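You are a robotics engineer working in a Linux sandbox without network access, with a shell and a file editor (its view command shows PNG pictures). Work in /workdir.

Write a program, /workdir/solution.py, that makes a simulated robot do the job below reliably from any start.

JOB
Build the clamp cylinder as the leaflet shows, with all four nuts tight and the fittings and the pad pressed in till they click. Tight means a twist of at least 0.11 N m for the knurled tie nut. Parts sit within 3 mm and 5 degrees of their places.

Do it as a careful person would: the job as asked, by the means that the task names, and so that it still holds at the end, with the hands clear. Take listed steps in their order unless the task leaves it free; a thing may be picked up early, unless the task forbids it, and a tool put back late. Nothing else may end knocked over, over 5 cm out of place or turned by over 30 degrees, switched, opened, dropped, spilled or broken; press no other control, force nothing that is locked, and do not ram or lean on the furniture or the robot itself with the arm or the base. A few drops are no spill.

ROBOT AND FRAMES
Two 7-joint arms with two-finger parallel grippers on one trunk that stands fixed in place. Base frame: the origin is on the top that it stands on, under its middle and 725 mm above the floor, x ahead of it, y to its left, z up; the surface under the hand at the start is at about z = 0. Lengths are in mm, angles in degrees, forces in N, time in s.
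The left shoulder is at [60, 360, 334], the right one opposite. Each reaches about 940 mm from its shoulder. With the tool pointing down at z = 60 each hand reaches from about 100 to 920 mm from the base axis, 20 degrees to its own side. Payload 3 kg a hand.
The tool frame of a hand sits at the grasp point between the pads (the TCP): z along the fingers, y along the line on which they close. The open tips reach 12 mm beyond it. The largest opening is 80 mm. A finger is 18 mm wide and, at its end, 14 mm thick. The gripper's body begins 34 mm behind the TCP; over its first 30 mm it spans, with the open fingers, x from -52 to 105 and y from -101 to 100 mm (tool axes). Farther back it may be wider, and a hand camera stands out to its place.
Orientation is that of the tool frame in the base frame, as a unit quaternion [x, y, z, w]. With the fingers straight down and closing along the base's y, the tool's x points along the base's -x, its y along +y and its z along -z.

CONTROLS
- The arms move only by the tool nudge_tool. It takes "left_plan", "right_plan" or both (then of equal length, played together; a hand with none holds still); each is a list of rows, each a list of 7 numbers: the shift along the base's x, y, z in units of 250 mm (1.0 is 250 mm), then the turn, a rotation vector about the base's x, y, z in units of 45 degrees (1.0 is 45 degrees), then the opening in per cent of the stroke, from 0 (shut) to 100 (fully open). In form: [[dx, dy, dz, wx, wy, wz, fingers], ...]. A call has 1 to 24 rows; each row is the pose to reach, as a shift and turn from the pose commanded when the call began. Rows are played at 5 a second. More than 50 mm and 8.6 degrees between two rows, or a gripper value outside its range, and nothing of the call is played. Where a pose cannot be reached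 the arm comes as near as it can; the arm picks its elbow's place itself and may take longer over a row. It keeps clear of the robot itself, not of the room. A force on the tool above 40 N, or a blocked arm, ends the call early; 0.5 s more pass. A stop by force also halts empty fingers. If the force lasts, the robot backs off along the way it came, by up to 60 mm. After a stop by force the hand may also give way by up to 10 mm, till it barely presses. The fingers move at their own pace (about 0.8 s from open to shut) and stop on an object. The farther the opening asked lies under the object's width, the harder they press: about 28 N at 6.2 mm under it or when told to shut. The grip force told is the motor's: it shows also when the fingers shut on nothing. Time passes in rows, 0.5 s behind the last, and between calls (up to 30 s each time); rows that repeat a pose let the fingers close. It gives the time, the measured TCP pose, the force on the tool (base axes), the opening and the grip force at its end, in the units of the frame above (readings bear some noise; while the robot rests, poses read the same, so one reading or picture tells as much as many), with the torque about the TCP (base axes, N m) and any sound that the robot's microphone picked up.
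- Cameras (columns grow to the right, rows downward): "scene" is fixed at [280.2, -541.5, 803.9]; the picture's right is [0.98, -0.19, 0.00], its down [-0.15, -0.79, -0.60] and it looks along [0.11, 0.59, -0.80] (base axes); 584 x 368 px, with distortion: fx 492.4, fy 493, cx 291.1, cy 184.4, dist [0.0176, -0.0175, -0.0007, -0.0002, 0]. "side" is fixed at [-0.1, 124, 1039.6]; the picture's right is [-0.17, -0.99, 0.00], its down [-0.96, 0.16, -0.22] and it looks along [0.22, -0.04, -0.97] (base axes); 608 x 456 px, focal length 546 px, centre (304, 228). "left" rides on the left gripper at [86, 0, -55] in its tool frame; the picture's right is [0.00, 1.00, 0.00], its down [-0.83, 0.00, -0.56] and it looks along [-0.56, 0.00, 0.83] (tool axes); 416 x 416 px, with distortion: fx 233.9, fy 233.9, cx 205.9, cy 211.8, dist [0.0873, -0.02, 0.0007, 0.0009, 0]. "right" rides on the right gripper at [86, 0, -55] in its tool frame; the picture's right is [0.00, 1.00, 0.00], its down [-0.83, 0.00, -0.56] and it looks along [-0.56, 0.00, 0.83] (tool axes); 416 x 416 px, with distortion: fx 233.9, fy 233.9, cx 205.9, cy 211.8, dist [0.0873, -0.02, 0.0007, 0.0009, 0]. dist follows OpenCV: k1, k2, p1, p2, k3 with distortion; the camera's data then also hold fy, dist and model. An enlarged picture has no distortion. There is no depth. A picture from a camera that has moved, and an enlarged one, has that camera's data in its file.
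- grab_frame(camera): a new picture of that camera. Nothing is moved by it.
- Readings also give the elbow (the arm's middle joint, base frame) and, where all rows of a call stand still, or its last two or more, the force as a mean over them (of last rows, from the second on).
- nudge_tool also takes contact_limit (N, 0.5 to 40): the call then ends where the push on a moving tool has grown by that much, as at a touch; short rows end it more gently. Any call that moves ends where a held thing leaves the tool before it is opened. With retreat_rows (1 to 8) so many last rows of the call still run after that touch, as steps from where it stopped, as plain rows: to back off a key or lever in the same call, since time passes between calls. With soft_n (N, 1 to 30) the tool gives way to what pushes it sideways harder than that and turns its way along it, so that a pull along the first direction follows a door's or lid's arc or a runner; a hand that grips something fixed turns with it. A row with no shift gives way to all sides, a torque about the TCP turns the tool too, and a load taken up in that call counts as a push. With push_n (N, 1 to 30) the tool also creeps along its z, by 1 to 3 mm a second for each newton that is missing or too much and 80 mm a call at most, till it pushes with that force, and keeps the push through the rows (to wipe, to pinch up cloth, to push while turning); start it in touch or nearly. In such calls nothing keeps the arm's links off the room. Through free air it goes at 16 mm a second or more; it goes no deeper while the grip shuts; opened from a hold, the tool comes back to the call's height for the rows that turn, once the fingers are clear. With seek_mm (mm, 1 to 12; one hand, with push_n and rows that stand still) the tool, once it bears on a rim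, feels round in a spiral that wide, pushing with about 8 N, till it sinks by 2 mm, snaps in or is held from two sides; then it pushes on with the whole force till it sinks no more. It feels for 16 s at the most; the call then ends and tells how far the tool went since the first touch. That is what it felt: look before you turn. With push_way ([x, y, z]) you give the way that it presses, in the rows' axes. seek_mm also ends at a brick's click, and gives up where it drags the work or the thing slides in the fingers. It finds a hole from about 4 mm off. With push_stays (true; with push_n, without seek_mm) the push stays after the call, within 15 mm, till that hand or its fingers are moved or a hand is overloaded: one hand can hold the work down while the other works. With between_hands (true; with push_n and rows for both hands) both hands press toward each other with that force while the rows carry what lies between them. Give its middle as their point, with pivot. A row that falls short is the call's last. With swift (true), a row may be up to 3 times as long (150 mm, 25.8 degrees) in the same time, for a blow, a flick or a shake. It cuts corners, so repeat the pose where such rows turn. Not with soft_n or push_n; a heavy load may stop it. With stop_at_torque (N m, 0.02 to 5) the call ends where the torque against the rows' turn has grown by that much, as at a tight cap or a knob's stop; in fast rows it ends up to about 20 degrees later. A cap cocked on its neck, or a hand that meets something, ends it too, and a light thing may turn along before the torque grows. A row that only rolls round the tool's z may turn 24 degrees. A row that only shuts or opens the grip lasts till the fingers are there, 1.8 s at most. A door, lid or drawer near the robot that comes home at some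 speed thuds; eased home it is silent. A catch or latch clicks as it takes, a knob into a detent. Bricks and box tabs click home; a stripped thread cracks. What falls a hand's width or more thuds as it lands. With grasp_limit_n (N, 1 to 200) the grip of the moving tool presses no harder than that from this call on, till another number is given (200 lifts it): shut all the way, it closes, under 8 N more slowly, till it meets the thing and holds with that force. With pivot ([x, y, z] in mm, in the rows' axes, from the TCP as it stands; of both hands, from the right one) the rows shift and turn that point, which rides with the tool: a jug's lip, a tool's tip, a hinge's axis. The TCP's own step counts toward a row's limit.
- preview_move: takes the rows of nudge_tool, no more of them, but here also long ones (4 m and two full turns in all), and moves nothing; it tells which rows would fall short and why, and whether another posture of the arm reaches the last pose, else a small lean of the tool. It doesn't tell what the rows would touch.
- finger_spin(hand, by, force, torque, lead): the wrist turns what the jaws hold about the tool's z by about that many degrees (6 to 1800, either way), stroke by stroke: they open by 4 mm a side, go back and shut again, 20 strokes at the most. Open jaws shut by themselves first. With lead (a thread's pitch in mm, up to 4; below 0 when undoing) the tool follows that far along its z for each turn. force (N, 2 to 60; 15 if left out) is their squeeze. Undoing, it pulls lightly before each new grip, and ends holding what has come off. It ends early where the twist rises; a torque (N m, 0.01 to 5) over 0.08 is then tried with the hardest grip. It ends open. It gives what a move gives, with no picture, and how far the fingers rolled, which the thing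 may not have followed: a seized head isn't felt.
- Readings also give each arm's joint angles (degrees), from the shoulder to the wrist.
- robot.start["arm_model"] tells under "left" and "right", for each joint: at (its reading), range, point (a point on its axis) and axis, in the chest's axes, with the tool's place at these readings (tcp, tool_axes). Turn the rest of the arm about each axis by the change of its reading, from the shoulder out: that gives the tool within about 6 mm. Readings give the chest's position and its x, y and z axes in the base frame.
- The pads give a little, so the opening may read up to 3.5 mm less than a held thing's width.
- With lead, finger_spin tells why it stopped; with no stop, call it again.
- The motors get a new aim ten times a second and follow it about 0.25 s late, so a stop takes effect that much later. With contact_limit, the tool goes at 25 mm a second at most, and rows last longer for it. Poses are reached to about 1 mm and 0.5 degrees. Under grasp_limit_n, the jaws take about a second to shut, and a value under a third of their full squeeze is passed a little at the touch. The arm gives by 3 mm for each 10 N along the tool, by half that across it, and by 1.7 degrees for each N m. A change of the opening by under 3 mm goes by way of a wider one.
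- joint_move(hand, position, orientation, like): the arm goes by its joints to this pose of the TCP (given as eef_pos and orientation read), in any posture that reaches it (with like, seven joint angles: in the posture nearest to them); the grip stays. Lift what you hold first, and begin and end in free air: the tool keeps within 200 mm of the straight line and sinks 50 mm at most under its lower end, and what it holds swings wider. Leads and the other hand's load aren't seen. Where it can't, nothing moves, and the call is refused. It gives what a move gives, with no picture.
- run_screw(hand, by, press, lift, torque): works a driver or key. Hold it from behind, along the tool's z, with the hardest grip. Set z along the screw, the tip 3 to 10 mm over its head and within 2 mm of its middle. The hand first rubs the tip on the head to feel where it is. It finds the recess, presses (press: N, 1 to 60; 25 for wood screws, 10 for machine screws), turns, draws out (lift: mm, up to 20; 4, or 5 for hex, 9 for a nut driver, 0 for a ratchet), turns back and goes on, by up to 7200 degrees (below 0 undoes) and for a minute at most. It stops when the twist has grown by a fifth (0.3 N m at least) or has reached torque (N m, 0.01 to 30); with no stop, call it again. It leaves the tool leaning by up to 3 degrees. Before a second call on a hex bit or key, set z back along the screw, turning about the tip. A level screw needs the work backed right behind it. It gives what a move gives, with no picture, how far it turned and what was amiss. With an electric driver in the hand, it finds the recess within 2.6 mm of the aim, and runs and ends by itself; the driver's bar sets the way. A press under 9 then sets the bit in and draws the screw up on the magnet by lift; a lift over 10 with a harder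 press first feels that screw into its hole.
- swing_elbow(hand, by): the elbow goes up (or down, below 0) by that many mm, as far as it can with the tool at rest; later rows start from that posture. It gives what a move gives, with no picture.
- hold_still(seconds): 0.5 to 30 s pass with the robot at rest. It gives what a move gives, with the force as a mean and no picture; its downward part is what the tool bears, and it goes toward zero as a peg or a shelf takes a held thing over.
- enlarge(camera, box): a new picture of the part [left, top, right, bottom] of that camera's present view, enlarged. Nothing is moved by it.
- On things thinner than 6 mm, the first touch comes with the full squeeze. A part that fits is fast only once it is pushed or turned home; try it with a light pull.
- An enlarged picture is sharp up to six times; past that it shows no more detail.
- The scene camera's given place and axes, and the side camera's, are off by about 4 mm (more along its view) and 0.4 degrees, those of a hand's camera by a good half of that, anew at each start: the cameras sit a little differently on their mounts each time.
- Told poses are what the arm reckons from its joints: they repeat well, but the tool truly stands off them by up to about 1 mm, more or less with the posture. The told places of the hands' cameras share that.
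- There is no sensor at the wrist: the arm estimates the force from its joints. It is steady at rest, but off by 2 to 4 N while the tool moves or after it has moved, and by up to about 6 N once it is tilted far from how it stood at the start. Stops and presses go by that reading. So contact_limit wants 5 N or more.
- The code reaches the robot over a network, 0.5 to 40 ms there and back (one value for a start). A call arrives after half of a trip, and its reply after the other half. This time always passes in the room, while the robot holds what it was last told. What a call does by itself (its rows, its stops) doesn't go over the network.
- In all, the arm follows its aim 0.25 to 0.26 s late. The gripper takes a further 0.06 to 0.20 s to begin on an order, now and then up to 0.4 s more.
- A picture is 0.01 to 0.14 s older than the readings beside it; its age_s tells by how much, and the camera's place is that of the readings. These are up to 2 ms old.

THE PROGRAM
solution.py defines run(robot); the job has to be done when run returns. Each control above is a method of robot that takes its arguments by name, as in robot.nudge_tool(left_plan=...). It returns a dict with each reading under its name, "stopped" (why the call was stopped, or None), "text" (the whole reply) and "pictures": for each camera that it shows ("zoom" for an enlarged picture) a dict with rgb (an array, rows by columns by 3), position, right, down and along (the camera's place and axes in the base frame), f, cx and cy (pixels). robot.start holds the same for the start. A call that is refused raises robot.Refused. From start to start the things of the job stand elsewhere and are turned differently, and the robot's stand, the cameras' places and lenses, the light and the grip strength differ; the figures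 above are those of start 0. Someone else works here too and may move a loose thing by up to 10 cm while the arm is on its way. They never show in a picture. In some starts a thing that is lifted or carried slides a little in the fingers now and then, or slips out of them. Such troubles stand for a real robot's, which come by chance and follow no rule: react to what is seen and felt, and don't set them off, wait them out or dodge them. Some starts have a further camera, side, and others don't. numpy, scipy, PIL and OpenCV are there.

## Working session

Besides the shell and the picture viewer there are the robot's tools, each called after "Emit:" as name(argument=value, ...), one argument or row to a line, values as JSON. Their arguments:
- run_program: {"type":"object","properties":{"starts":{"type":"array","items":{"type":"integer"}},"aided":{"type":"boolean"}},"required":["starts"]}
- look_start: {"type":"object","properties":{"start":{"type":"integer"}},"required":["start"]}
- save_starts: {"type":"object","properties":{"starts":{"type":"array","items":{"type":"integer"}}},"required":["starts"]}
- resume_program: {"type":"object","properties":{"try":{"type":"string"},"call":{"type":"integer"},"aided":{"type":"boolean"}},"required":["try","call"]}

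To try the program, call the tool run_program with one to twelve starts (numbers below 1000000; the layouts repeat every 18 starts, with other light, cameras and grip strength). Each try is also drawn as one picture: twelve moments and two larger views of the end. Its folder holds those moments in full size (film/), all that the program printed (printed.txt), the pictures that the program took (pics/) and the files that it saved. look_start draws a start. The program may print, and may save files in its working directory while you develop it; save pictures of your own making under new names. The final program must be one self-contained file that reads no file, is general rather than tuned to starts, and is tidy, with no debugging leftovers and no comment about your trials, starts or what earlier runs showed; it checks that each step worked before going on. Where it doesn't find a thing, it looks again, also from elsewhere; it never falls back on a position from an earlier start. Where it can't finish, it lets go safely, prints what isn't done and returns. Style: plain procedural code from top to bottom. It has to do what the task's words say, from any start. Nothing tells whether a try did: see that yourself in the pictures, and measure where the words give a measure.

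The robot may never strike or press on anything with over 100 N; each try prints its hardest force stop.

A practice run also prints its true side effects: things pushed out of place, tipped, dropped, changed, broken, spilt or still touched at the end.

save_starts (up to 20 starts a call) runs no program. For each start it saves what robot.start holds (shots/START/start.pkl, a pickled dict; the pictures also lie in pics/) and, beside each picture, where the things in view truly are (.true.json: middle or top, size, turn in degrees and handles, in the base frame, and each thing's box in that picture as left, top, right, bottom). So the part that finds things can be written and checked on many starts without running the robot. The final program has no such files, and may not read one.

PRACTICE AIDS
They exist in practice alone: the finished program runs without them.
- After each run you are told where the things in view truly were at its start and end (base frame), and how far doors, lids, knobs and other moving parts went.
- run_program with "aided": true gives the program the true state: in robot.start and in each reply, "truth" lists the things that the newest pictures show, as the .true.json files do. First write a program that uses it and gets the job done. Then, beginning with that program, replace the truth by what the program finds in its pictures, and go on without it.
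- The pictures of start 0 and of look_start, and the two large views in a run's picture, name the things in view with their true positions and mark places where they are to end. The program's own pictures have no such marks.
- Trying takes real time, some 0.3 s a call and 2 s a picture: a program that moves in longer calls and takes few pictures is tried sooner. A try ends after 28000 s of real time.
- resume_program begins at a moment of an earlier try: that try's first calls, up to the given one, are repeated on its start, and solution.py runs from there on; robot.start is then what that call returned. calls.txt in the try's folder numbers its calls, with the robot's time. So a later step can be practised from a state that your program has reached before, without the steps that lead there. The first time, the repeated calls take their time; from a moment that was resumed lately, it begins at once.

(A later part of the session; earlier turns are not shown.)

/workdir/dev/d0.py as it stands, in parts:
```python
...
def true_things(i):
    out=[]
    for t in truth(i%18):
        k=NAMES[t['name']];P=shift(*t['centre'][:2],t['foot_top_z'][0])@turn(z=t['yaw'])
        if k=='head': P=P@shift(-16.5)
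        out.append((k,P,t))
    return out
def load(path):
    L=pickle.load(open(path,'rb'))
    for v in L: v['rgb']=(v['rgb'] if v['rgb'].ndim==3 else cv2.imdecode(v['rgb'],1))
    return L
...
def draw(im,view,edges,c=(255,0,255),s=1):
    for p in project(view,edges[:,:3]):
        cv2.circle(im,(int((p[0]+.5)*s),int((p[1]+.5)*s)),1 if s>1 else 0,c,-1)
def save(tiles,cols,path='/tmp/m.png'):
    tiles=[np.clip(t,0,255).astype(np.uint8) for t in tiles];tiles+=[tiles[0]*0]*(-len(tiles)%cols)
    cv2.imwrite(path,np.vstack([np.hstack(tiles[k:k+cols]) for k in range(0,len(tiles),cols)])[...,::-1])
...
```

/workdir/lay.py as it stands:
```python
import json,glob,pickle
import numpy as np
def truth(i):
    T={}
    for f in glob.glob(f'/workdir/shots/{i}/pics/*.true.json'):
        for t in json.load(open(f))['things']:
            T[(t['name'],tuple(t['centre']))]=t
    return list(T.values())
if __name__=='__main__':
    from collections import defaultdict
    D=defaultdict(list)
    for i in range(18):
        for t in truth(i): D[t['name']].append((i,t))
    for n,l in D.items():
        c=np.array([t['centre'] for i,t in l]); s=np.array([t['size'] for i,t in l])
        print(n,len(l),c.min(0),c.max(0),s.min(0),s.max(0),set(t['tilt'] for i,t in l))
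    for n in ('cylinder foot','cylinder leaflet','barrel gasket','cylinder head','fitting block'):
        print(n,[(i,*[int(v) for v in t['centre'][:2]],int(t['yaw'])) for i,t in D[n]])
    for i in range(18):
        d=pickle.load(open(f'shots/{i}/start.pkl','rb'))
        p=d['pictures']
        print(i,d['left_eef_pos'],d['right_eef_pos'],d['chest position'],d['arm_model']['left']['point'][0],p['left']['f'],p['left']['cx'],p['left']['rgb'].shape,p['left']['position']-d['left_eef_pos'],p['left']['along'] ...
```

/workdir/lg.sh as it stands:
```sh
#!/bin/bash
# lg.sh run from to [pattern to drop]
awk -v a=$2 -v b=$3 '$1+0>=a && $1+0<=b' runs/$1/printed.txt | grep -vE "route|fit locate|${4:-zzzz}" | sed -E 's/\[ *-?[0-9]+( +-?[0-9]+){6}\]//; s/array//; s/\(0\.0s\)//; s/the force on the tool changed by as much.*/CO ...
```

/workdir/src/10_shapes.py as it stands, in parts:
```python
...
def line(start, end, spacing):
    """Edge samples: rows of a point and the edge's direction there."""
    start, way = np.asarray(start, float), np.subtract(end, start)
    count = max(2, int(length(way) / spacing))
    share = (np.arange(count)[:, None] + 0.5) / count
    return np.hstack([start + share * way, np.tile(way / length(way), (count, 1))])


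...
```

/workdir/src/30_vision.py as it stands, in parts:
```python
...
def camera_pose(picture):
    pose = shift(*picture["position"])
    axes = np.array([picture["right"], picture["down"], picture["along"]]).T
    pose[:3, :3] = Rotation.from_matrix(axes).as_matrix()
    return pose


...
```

```bash
cd /workdir && ./lg.sh 025_start9 70 131 "zzz" | head -34; grep -E "red fitting'" runs/025_start9/printed.txt | head -3 | cut -c1-170; grep -B2 -A2 "above 40\|40 N" runs/025_start9/printed.txt | cut -c1-220 | head
```

```text
 79.6 #41 r nudge 14 [250.3, 221.4, 104.2] F [1.0, 2.5, 1.2] w 61.0 0.0 
 81.1 #42 r joint 0 [250.0, 221.1, 104.8] F [-0.3, 2.9, -0.4] w 61.0 0.1 
 81.1 fit pick_up v34 0.59 [ 1.5 1. -0.7 0. 0. 0.1]
 81.1 fit_in_views ('[251.9 222.1 11.1] h100 l0', ([-0. , 0.2, -0.2, 0. , 0. , -0. ])) 
 82.7 #45 r nudge 4 [253.0, 222.1, 33.6] F [0.0, 2.1, 0.2] w 61.0 0.0 
 82.7 fit pick_up v35 0.47 [-0. -0.6 -0.5 0. 0. 0. ]
 82.7 fit_in_views ('[251.7 222.3 10.1] h100 l0', ([-0.1, 0.8, -0.6, 0. , 0. , 0. ])) 
 83.9 #47 r nudge 3 {'cl': 8} [251.3, 221.6, 22.2] F [0.0, 2.0, 1.2] w 61.0 0.1 
 86.2 #48 r nudge 2 [251.5, 222.6, 22.4] F [0.4, 0.5, 1.8] w 50.9 3.6 
 86.2 forget gasket 
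 86.2 fit check_grip v36 0.40 [-0.3 -0.3 0.3 0. -1.5 -0. ]
 87.3 #50 r nudge 3 [250.7, 221.8, 52.3] F [0.1, 2.5, -2.0] w 50.9 3.4 
 89.3 #51 r nudge 7 [318.7, 8.0, 181.2] F [-0.5, 3.5, -0.1] w 50.9 3.7 
 89.3 fit check_grip v37 0.42 [ 0. -0. -0. -0. 0. -0.]
 89.3 fit_in_views ('[320.2 9.2 -0.9] h64 l0', ([ 0.1, 0. , -0.2, 0. , 0. , -0. ])) 
 90.6 #54 r nudge 3 [321.3, 9.5, 140.0] F [0.6, 0.1, 5.7] w 50.9 3.6 
 90.6 fit_in_views ('[320. 9. -0.7] h64 l0', ([ 0.2, 0.2, 0. , 0. , 0. , -0. ])) 
 91.4 #56 r nudge 1 [320.9, 10.2, 136.6] F [-0.5, -0.1, 7.3] w 50.9 4.0 
 91.4 line_up [320. 9. 29.3] h64 l0 (9.9s)
 92.3 #57 r nudge 17 {'cl': 6} [320.5, 9.6, 135.5] F [0.0, 1.6, -0.4] w 50.9 3.8 row 2: CONTACT
 93.4 #58 r nudge 3 {'push_n': 9} [320.4, 9.6, 134.1] F [-1.2, -1.3, 10.5] w 50.9 4.3 
 110.1 #59 r nudge 3 {'push_n': 9, 'seek_mm': 3} [320.7, 6.6, 134.3] F [3.1, 2.9, 8.0] w 50.9 3.9 
 126.8 #60 r nudge 3 {'push_n': 9, 'seek_mm': 6} [321.5, 12.8, 134.4] F [-6.5, 3.4, 6.8] w 50.9 4.0 
 126.8 !! Setback in lower: the part does not go in
 127.7 #61 r nudge 2 [322.3, 11.4, 138.7] F [-0.6, 3.2, -1.2] w 50.9 4.1 
 128.8 #62 r nudge 3 [322.1, 11.4, 183.9] F [-1.4, 2.0, -1.9] w 50.9 3.9 
 128.8 add_part ========== gasket call 62 real 278
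 128.8 fit check_grip v40 0.12 [ 0.2 0.2 -0.6 -0. 0.9 0. ]
 128.8 fit check_grip v40 0.15 [ 0.5 -0.1 -1.4 -0. 2.3 -0. ]
 128.8 fit check_grip v40 0.19 [ 0. 0. -4.6 -0. 0.2 0. ]
 128.8 fit check_grip v40 0.27 [ 0.2 -0.2 -5.9 -0. 0.8 -0. ]
 128.8 fit check_grip v40 0.43 [ 0.2 0.1 -7.9 -0. 0.8 -0. ]
 128.8 fit check_grip v40 0.45 [ 0.1 0.1 -6.8 -0. 0.6 -0. ]
 128.8 fit check_grip v40 0.32 [-0.5 -0.1 -5.8 0. -2.2 -0. ]
   5.1   recognise v6 ['gasket', 'red fitting'] -> ('gasket', 0.84, '[250.5 220.9  12. ] h-0 l0') (0.1s)
   5.1   recognise v22 ['red fitting'] -> None (1.2s)
  45.3   recognise v31 ['red fitting'] -> ('red fitting', 0.56, '[ 420.3 -142.3    7.6] h144 l90') (0.6s)
 133.7    #69 r nudge 3 {'push_n': 9} [320.0, 10.1, 135.3] F [0.6, -1.3, 9.7] w 50.9 4.2 [ 55   3   0 151   3  18 -11]  
 150.4    #70 r nudge 3 {'push_n': 9, 'seek_mm': 3} [323.7, 10.4, 135.1] F [-2.5, 4.0, 5.0] w 50.9 4.3 [ 53   4   1 150   3  18 -11]  
 154.3    #71 r nudge 3 {'push_n': 9, 'seek_mm': 6} [323.1, 14.3, 135.4] F [-0.9, 1.2, 0.7] w 50.9 4.0 [ 53   4   1 150   2  18 -11]  row 3 (right hand): the force on the tool passed its limit at 40 N (the readings are f
 154.3 !! Setback in lower: the part does not go in
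 155.0    #72 r nudge 1  [323.1, 14.3, 135.4] F [-1.5, 0.9, 2.8] w 50.9 4.3 [ 53   4   1 150   2  18 -11]  
```

```bash
cd /workdir && cat > /tmp/a.py <<'E'
exec(open('/workdir/dev/d0.py').read())
L=load('/workdir/runs/025_start9/log.pkl')
V=[L[i] for i in (34,35,36,38)]
L8=load('/workdir/runs/025_start8/log.pkl');V+=[v for v in L8 if len(v['built'])==0 and 'look_at_part' in v['by']][:3]
V+=[L[31]]
save([cv2.resize(v['rgb'],None,fx=.8,fy=.8) for v in V],4)
print([t for k,P,t in true_things(9) if 'gasket' in k])
E
python3 /tmp/a.py; grep -h -A1 "forget gasket" runs/019*/printed.txt runs/025*/printed.txt | head -0; for d in runs/019* runs/025*; do grep -m1 -B3 "forget gasket" $d/printed.txt | grep -oE "\('\[[^]]*\] h|w [0-9.]+ [0-9.]+" | tr '\n' ' '; echo; done
```

```text
[{'name': 'barrel gasket', 'centre': [252.0, 222.0, 14.0], 'size': [49.0, 49.0, 4.0], 'yaw': -87.0, 'tilt': 0, 'foot_top_z': [12.0, 16.0]}]
('[144.   50.9  11.7] h w 61.0 0.0 w 48.3 3.4 
('[314.1 160.3  11.4] h w 61.0 0.0 w 48.6 3.5 
('[242.7 191.4  11.7] h w 60.8 0.1 w 47.9 3.0 
('[212.6  45.8  11.1] h w 61.0 0.1 w 48.1 5.2 
('[303.  393.8  11.3] h w 60.8 0.0 w 48.8 3.3 
('[314.1 160.1  11.4] h w 61.0 0.1 w 48.6 2.4 
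('[212.4  45.8  11.1] h w 61.0 0.1 w 47.8 5.4 
('[251.7 222.3  10.1] h w 61.0 0.1 w 50.9 3.6 
```

View /tmp/m.png

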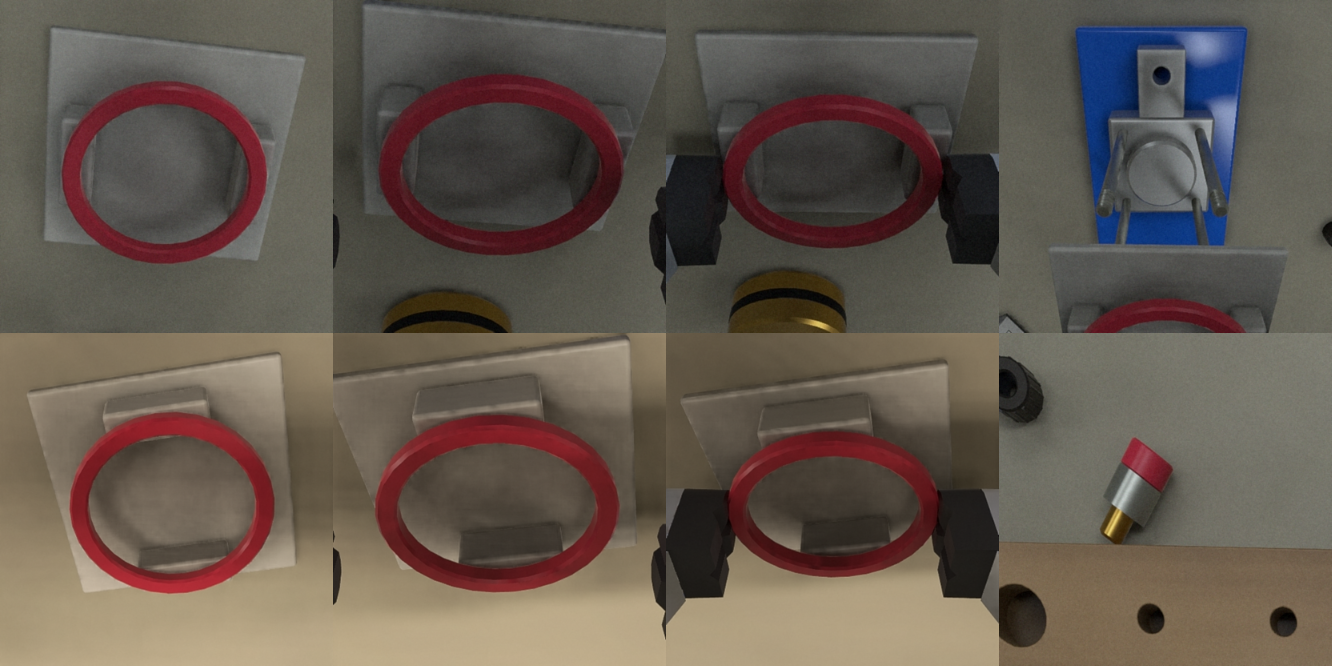

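```bash
cd /workdir && cat > /tmp/a.py <<'E'
exec(open('/workdir/dev/d0.py').read())
T=[]
for i in range(18):
    d=pickle.load(open(f'/workdir/shots/{i}/start.pkl','rb'))
    if 'side' not in d['pictures']: continue
    p=d['pictures']['side'];v={'camera':camera_pose(p),'f':p['f'],'centre':np.array([p['cx'],p['cy']])};im=p['rgb'].copy()
    print(i,end=' ')
for i in (0,4,5,8,9,14):
    d=pickle.load(open(f'/workdir/shots/{i}/start.pkl','rb'))
    p=d['pictures']['scene'];v={'camera':camera_pose(p),'f':p['f'],'centre':np.array([p['cx'],p['cy']])};im=p['rgb'].copy()
    for y in (-800,-700,700,800): draw(im,v,line((0,y,0),(700,y,0),10))
    T.append(cv2.resize(im,(440,277)));print(i,p['position'],d['left_eef_pos'],d['right_eef_pos'])
save(T,3)
E
python3 /tmp/a.py
```

```text
0 1 2 3 4 5 6 7 8 9 10 11 12 13 14 15 16 17 0 [ 280.2 -541.5  803.9] [477.8, 447.5, 291.7] [553.7, -83.3, 306.7]
4 [  460.5 -1158.5   459.3] [477.3, 355.2, 345.2] [547.0, -118.1, 313.6]
5 [443.5 846.2 455.9] [630.6, 125.8, 341.2] [458.2, -368.8, 346.7]
8 [ 258.8 -625.2  769.3] [594.8, 186.0, 312.7] [518.9, -230.5, 280.1]
9 [ 270.1 -765.1  644.1] [518.4, 295.5, 270.0] [519.4, -249.0, 348.0]
14 [ 109.5  184.6 1053.4] [426.0, 524.7, 349.1] [485.0, 9.6, 341.3]
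```

View /tmp/m.png

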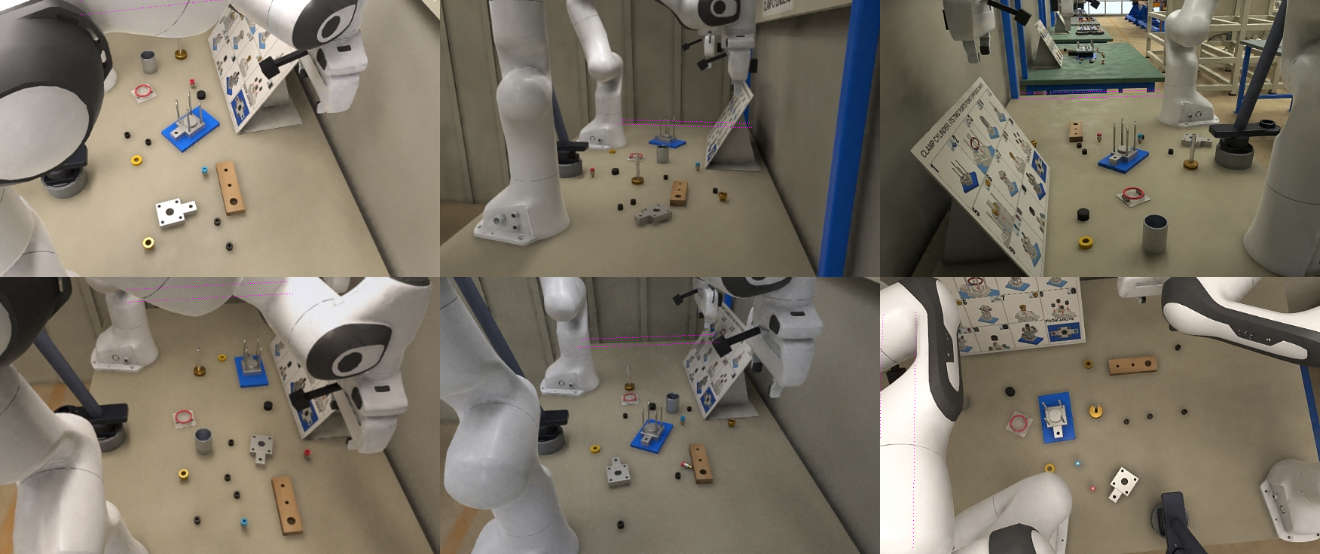

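```bash
cd /workdir && wc -l src/*.py && cat src/10_shapes.py src/20_robot.py src/25_arm.py
```

```text
  245 src/10_shapes.py
   63 src/20_robot.py
   49 src/25_arm.py
  209 src/30_vision.py
  217 src/40_finding.py
  210 src/50_moving.py
  278 src/60_grasping.py
  422 src/70_assembly.py
 1693 total
"""Builds the clamp cylinder as its leaflet shows.

Lengths are in mm, angles in degrees, forces in N. A pose is a 4 x 4 matrix in the base frame.
Parts are found by fitting their outlines to pictures of the hand cameras.
"""
import itertools

import cv2
import numpy as np
from scipy.spatial.transform import Rotation


class Setback(Exception):
    """Something went amiss, and the step can be begun again."""


class NotDone(Exception):
    """A step that cannot be finished."""


# ---------------------------------------------------------------- poses

def shift(x=0.0, y=0.0, z=0.0):
    pose = np.eye(4)
    pose[:3, 3] = x, y, z
    return pose


def turn(x=0.0, y=0.0, z=0.0):
    pose = np.eye(4)
    pose[:3, :3] = cv2.Rodrigues(np.radians([x, y, z]))[0]
    return pose


def inverse(pose):
    return np.linalg.inv(pose)


def apply(pose, points):
    return np.asarray(points) @ pose[:3, :3].T + pose[:3, 3]


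def displaced(pose, step):
    """The pose shifted by step[:3] and turned about its own origin by step[3:]."""
    result = turn(*step[3:]) @ pose
    result[:3, 3] = pose[:3, 3] + step[:3]
    return result


def step_between(start, end):
    spin = Rotation.from_matrix(end[:3, :3] @ start[:3, :3].T).as_rotvec(degrees=True)
    return np.r_[end[:3, 3] - start[:3, 3], spin]


def length(vector):
    return np.linalg.norm(vector, axis=-1)


def wrapped(angle):
    return (angle + 180) % 360 - 180


def heading(pose):
    """Turn about the vertical, of a part or of the tool, taken from its y axis."""
    return np.degrees(np.arctan2(-pose[0, 1], pose[1, 1]))


def lean(pose):
    return np.degrees(np.arccos(np.clip(pose[2, 2], -1, 1)))


def pointing_down(yaw=0.0, tilt=0.0):
    """Tool orientation; a tilt above 0 raises the camera's side of the hand."""
    return turn(z=yaw) @ turn(y=180 + tilt)


# ---------------------------------------------------------------- shapes

def cylinder(radius, low, high, colour, bore=0.0, bevel=0.6, at=(0, 0)):
    return {"round": True, "middle": np.array([*at, (low + high) / 2]), "colour": colour,
            "half": np.array([radius, radius, (high - low) / 2]), "bore": bore, "bevel": bevel,
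            "holes": [(0, 0, bore)] if bore else []}


def block(xs, ys, zs, colour, bevel=0.0, holes=()):
    spans = np.array([xs, ys, zs], float)
    middle = spans.mean(axis=1)
    return {"round": False, "middle": middle, "colour": colour, "bevel": bevel,
            "half": abs(spans[:, 1] - spans[:, 0]) / 2,
            "holes": [(x - middle[0], y - middle[1], r) for x, y, r in holes]}


def fitting(colour):
    return [cylinder(7.45, 22, 31, colour, bore=2.9), cylinder(7.4, 10, 22, "metal", bevel=0.1),
            cylinder(3.9, 0, 10, "yellow")]


TIE_RODS = [(21, 21), (-21, -21), (21, -21), (-21, 21)]
PORT = 50.0
SHAPES = {
    "foot": [block((-70, 70), (-45, 45), (0, 12), "blue", 1.0),
             block((-29, 29), (-29, 29), (12, 30), "metal", 1.2),
             block((-62, -29), (-12, 12), (12, 30), "metal", 0.6, [(-PORT, 0, 4.5)]),
             cylinder(19.3, 30, 40, "metal", bevel=1.2)]
            + [cylinder(2.85, 30, 119, "metal", bevel=1.0, at=rod) for rod in TIE_RODS],
    "gasket": [cylinder(24.5, 0, 4, "red", bore=20.5)],
    "barrel": [cylinder(22.9, 0, 60, "metal", bore=20.1)],
    "piston": [cylinder(19.4, 0, 15, "yellow", bevel=1.0), cylinder(5.8, 15, 100, "metal", bevel=1.2)],
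    "buffer ring": [cylinder(13.95, 0, 10, "yellow", bore=6.35)],
    "head": [block((-29, 29), (-29, 29), (4, 19.8), "metal", 0.6,
                   [(0, 0, 9.65)] + [(*rod, 3.75) for rod in TIE_RODS]),
             block((29, 62), (-12, 12), (4, 19.8), "metal", 0.6, [(PORT, 0, 4.5)]),
             cylinder(19.3, 0, 4, "metal", bore=9.65)],
    "bush": [cylinder(12.4, 12, 22, "yellow", bore=6.4), cylinder(8.9, 0, 12, "yellow", bore=6.4)],
    "nut": [cylinder(7.7, 0, 14, "black", bore=3.2, bevel=0.9)],
    "red fitting": fitting("red"),
    "blue fitting": fitting("cyan"),
    "pad": [dict(cylinder(12.95, 0, 18, "black", bevel=1.4), socket=6.3)],
    "fitting block": [block((-70, 70), (-22, 22), (0, 20), "wood", 0.6)],
    "gasket rest": [cylinder(42, 0, 4, "metal"), cylinder(26, 4, 9, "metal")],
    "leaflet": [block((0, 322), (-212, 212), (-160, 0), "paper")],
}
RINGS = ("gasket", "barrel", "buffer ring", "nut")
HAND_BODY = [block((-22, 22), (-101, 101), (-105, -34), "metal"), block((-52, -22), (-16, 16), (-80, -40), "metal"),
             block((-28, 28), (-90, 90), (-160, -105), "metal"), cylinder(47, -275, -105, "metal"),
             block((73, 108), (-22, 22), (-83, -50), "black"), block((22, 90), (-12, 12), (-102, -70), "black")]
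POST = [cylinder(51, 0, 48, "black"), cylinder(44, 48, 90, "black"), block((-115, 79), (-26, 26), (0, 112), "black"),
        cylinder(20, 112, 800, "black")]
ARM_BASE = [block((-155, 38), (-97, 97), (0, 20), "paper"), cylinder(86, 0, 60, "paper", at=(-8, 0)),
            cylinder(76, 60, 110, "paper", at=(-5, 0)), cylinder(63, 110, 400, "paper")]
BASE_GUARD = [cylinder(90, 0, 125, "paper"), cylinder(80, 125, 400, "paper")]
FARTHEST = 735.0
WALL = [block((FARTHEST, FARTHEST + 200), (-900, 900), (0, 1000), "paper")]


def finger_shape(width):
    """Both fingers in the tool frame, as a staircase of blocks."""
    steps = [(9, -1.5, 14.5, -5, 12), (10, 8, 19, -13, -5), (10.5, 12, 24, -22, -13), (11, 10, 25, -34, -22)]
    return [block((-x, x), (side * (width / 2 + inner), side * (width / 2 + outer)), (back, front), "black", 2.0)
            for x, inner, outer, back, front in steps for side in (-1, 1)]


def moved(shape, by):
    return [dict(solid, middle=solid["middle"] + by) for solid in shape]


def corners(shape):
    signs = np.array(list(itertools.product((-1, 1), repeat=3)))
    return np.vstack([solid["middle"] + signs * solid["half"] for solid in shape])


def height_of(kind):
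    return corners(SHAPES[kind])[:, 2].max()


def distance_to(shape, pose, points):
    """Signed distance from points to a shape at a pose."""
    local = (points - pose[:3, 3]) @ pose[:3, :3]
    nearest = np.full(local.shape[:-1], np.inf)
    for solid in shape:
        x, y, z = (abs(local[..., i] - solid["middle"][i]) for i in range(3))
        if solid["round"]:
            r = np.sqrt(x * x + y * y)
            gaps = [np.maximum(r - solid["half"][0], solid["bore"] - r if solid["bore"] else -np.inf)]
        else:
            gaps = [x - solid["half"][0], y - solid["half"][1]]
        gaps = np.array(gaps + [z - solid["half"][2]])
        outside = np.sqrt((np.maximum(gaps, 0) ** 2).sum(axis=0))
        nearest = np.minimum(nearest, outside + np.minimum(gaps.max(axis=0), 0))
    return nearest


def line(start, end, spacing):
    """Edge samples: rows of a point and the edge's direction there."""
    start, way = np.asarray(start, float), np.subtract(end, start)
    count = max(2, int(length(way) / spacing))
    share = (np.arange(count)[:, None] + 0.5) / count
    return np.hstack([start + share * way, np.tile(way / length(way), (count, 1))])


def circle(x, y, z, radius, spacing):
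    angle = np.linspace(0, 2 * np.pi, max(10, int(6.3 * radius / spacing)), endpoint=False)
    cos, sin = np.cos(angle), np.sin(angle)
    return np.stack([x + radius * cos, y + radius * sin, z + 0 * cos, -sin, cos, 0 * cos], axis=1)


def solid_edges(solid, eye, spacing):
    """The rims, edges and side outlines of a solid, as seen from eye."""
    x, y, z = solid["half"] - solid["bevel"] / 2
    eye = eye - solid["middle"]
    edges = [circle(hx, hy, np.copysign(z, eye[2]), r, spacing / 1.5) for hx, hy, r in solid["holes"]]
    if "socket" in solid:
        edges.append(circle(0, 0, -z, solid["socket"], spacing))
    if solid["round"]:
        radius = solid["half"][0]
        edges += [circle(0, 0, level, x, spacing) for level in (-z, z)]
        if length(eye[:2]) > 1.5 * radius:
            spread = np.arccos(radius / length(eye[:2]))
            for angle in np.arctan2(eye[1], eye[0]) + np.array([-spread, spread]):
                at = radius * np.cos(angle), radius * np.sin(angle)
                slant = max(length(eye[:2]) / length(eye), 0.2)
                edges.append(line((*at, -z), (*at, z), spacing / slant))
    else:
        for a, b in itertools.product((-1, 1), repeat=2):
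            edges += [line((-x, a * y, b * z), (x, a * y, b * z), spacing),
                      line((a * x, -y, b * z), (a * x, y, b * z), spacing),
                      line((a * x, b * y, -z), (a * x, b * y, z), 1.5 * spacing)]
    return np.vstack(edges) + np.r_[solid["middle"], 0, 0, 0]


def rim_points(shape, spacing):
    return np.vstack([solid_edges(solid, solid["middle"], spacing) for solid in shape])[:, :3]


def resting_poses(kind):
    """The ways in which a part can rest on the table, upright first."""
    if kind == "gasket":
        return [shift(z=12), shift()]
    turns = {"foot": [], "fitting block": [], "piston": [turn(y=99.1)],
             "head": [turn(y=180), turn(y=-90)], "bush": [turn(y=74), turn(y=90), turn(y=180)]}
    turns = turns.get(kind, [turn(y=90)] if kind in RINGS else [turn(y=90), turn(y=180)])
    points = rim_points(SHAPES[kind], 2)
    return [shift()] + [shift(z=0.3 - apply(pose, points)[:, 2].min()) @ pose for pose in turns]


def in_sight(points, eye, covers):
    """Which points no cover, a pair of shape and pose, hides from eye."""
    rays = eye - points
    reach = np.r_[1.0, 2.0, 3.2, 4.5, 6.0, np.arange(8.0, 170.0, 3.0)]
    samples = points[:, None] + reach[:, None] * (rays / length(rays)[:, None])[:, None]
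    seen = np.ones(len(points), bool)
    for shape, pose in covers:
        depth = distance_to(shape, pose, samples[seen])
        seen[seen] = (depth > np.where(reach < 7, -0.65, 0.0)).all(axis=1)
    return seen


def outline(shape, pose, eye, covers=()):
    """Samples of the edges of a shape that show from eye, in the base frame."""
    spacing = np.clip(max(solid["half"][0] for solid in shape) / 12, 0.9, 3.0)
    edges = np.vstack([solid_edges(solid, apply(inverse(pose), eye), spacing) for solid in shape])
    edges = np.hstack([apply(pose, edges[:, :3]), edges[:, 3:] @ pose[:3, :3].T])
    return edges[in_sight(edges[:, :3], eye, [(shape, pose), *covers])]


# ---------------------------------------------------------------- the robot

HANDS = ("left", "right")
OPEN = 80.0
STRAIGHT_ELBOW = 32.0
CAMERA = shift(85.9, 0, -54.35) @ turn(y=-34.17) @ turn(z=90)


def ask(cell, control, **arguments):
    try:
        return getattr(cell["robot"], control)(**arguments)
    except cell["robot"].Refused as refusal:
        raise Setback(f"the robot refused {control}: {refusal}") from refusal


def call(cell, control, **arguments):
    """Runs a control that moves the robot and keeps its readings."""
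    reading = cell["reading"] = ask(cell, control, **arguments)
    cell["heard"] += " " + str(reading.get("heard") or "")
    return reading


def tool_pose(cell, hand):
    pose = shift(*cell["reading"][hand + "_eef_pos"])
    pose[:3, :3] = Rotation.from_quat(cell["reading"][hand + "_orientation"]).as_matrix()
    return pose


def width(cell, hand):
    return cell["reading"][hand + "_width"]


def twist(cell, hand):
    return cell["reading"][hand + "_moment"][2]


def joints(cell, hand):
    return np.array(cell["reading"][hand + "_joint angles"])


def row(step, opening):
    step = np.r_[step, 0, 0, 0][:6]
    return [float(v) for v in (*step[:3] / 250, *step[3:] / 45, np.clip(100 * opening / OPEN, 0, 100))]


def play(cell, hand, steps, **options):
    """One call through steps that all count from the present pose; the grip stays."""
    rows = [row(step, cell["opening"][hand]) for step in steps]
    return call(cell, "nudge_tool", **{hand + "_plan": rows}, **options)


def nudge(cell, hand, step, pace=20.0, rest=0, **options):
    """A straight move by step, at most pace mm a row, with rest still rows after it."""
    step = np.r_[step, 0, 0, 0][:6]
    count = int(np.clip(np.ceil(max(length(step[:3]) / pace, length(step[3:]) / 7)), 1, 24 - rest))
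    return play(cell, hand, [step * min(i + 1, count) / count for i in range(count + rest)], **options)


def set_fingers(cell, hand, opening, rows=1, **options):
    cell["opening"][hand] = opening
    return play(cell, hand, [np.zeros(3)] * rows, **options)


def read_arm(start, hand):
    """The arm's joint axes and its tool pose at the start, in the base frame."""
    model = {key: np.array(value, float) for key, value in start["arm_model"][hand].items()}
    chest = shift(*start["chest position"])
    chest[:3, :3] = np.transpose(start["chest axes"])
    tool = shift(*model["tcp"])
    tool[:3, :3] = model["tool_axes"].T
    return {"at": model["at"], "range": model["range"], "point": apply(chest, model["point"]),
            "axis": model["axis"] @ chest[:3, :3].T / length(model["axis"])[:, None], "tool": chest @ tool}


def arm_at(arm, postures):
    """Tool poses, joint points and joint axes for rows of seven joint angles."""
    chain = np.tile(np.eye(4), (len(postures), 1, 1))
    points, axes = [], []
    for point, axis, angles in zip(arm["point"], arm["axis"], (postures - arm["at"]).T):
        points.append(chain[:, :3, :3] @ point + chain[:, :3, 3])
        axes.append(chain[:, :3, :3] @ axis)
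        joint = np.tile(np.eye(4), (len(postures), 1, 1))
        joint[:, :3, :3] = Rotation.from_rotvec(angles[:, None] * axis, degrees=True).as_matrix()
        joint[:, :3, 3] = point - joint[:, :3, :3] @ point
        chain = chain @ joint
    return chain @ arm["tool"], np.stack(points, axis=1), np.stack(axes, axis=1)


def postures_for(arm, tools):
    """Joint angles with the elbow upright for tool poses, and how many degrees each keeps from its limits."""
    tools = np.asarray(tools)
    away = tools[:, :2, 3] - 207 * tools[:, :2, 2] - arm["point"][0, :2]
    bearing = np.degrees(np.arctan2(away[:, 1], away[:, 0]))
    yaw = np.degrees(np.arctan2(-tools[:, 0, 1], tools[:, 1, 1]))
    sense = np.sign(arm["axis"][0, 2])
    postures = np.tile([0.0, 10, 0, 125, 0, 45, 0], (len(tools), 1))
    postures[:, 0], postures[:, 6] = sense * bearing, sense * (bearing - yaw)
    for _ in range(16):
        reached, points, axes = arm_at(arm, postures)
        spin = Rotation.from_matrix(tools[:, :3, :3] @ reached[:, :3, :3].transpose(0, 2, 1)).as_rotvec()
        error = np.hstack([tools[:, :3, 3] - reached[:, :3, 3], 300 * spin])
        slopes = np.concatenate([np.cross(axes, reached[:, None, :3, 3] - points), 300 * axes], axis=2)
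        slopes[:, 2] = 0
        change = np.linalg.solve(slopes @ slopes.transpose(0, 2, 1) + 200 * np.eye(7), slopes @ error[..., None])[..., 0]
        postures += np.degrees(change / np.maximum(1, 2.5 * abs(change).max(axis=1, keepdims=True)))
    middle = arm["range"].mean(axis=1)
    postures = middle + wrapped(postures - middle)
    spare = np.minimum(postures - arm["range"][:, 0], arm["range"][:, 1] - postures).min(axis=1)
    spare = np.minimum(spare, postures[:, 3] - STRAIGHT_ELBOW)
    return postures, np.where(length(error) < 1, spare, -90.0)
```

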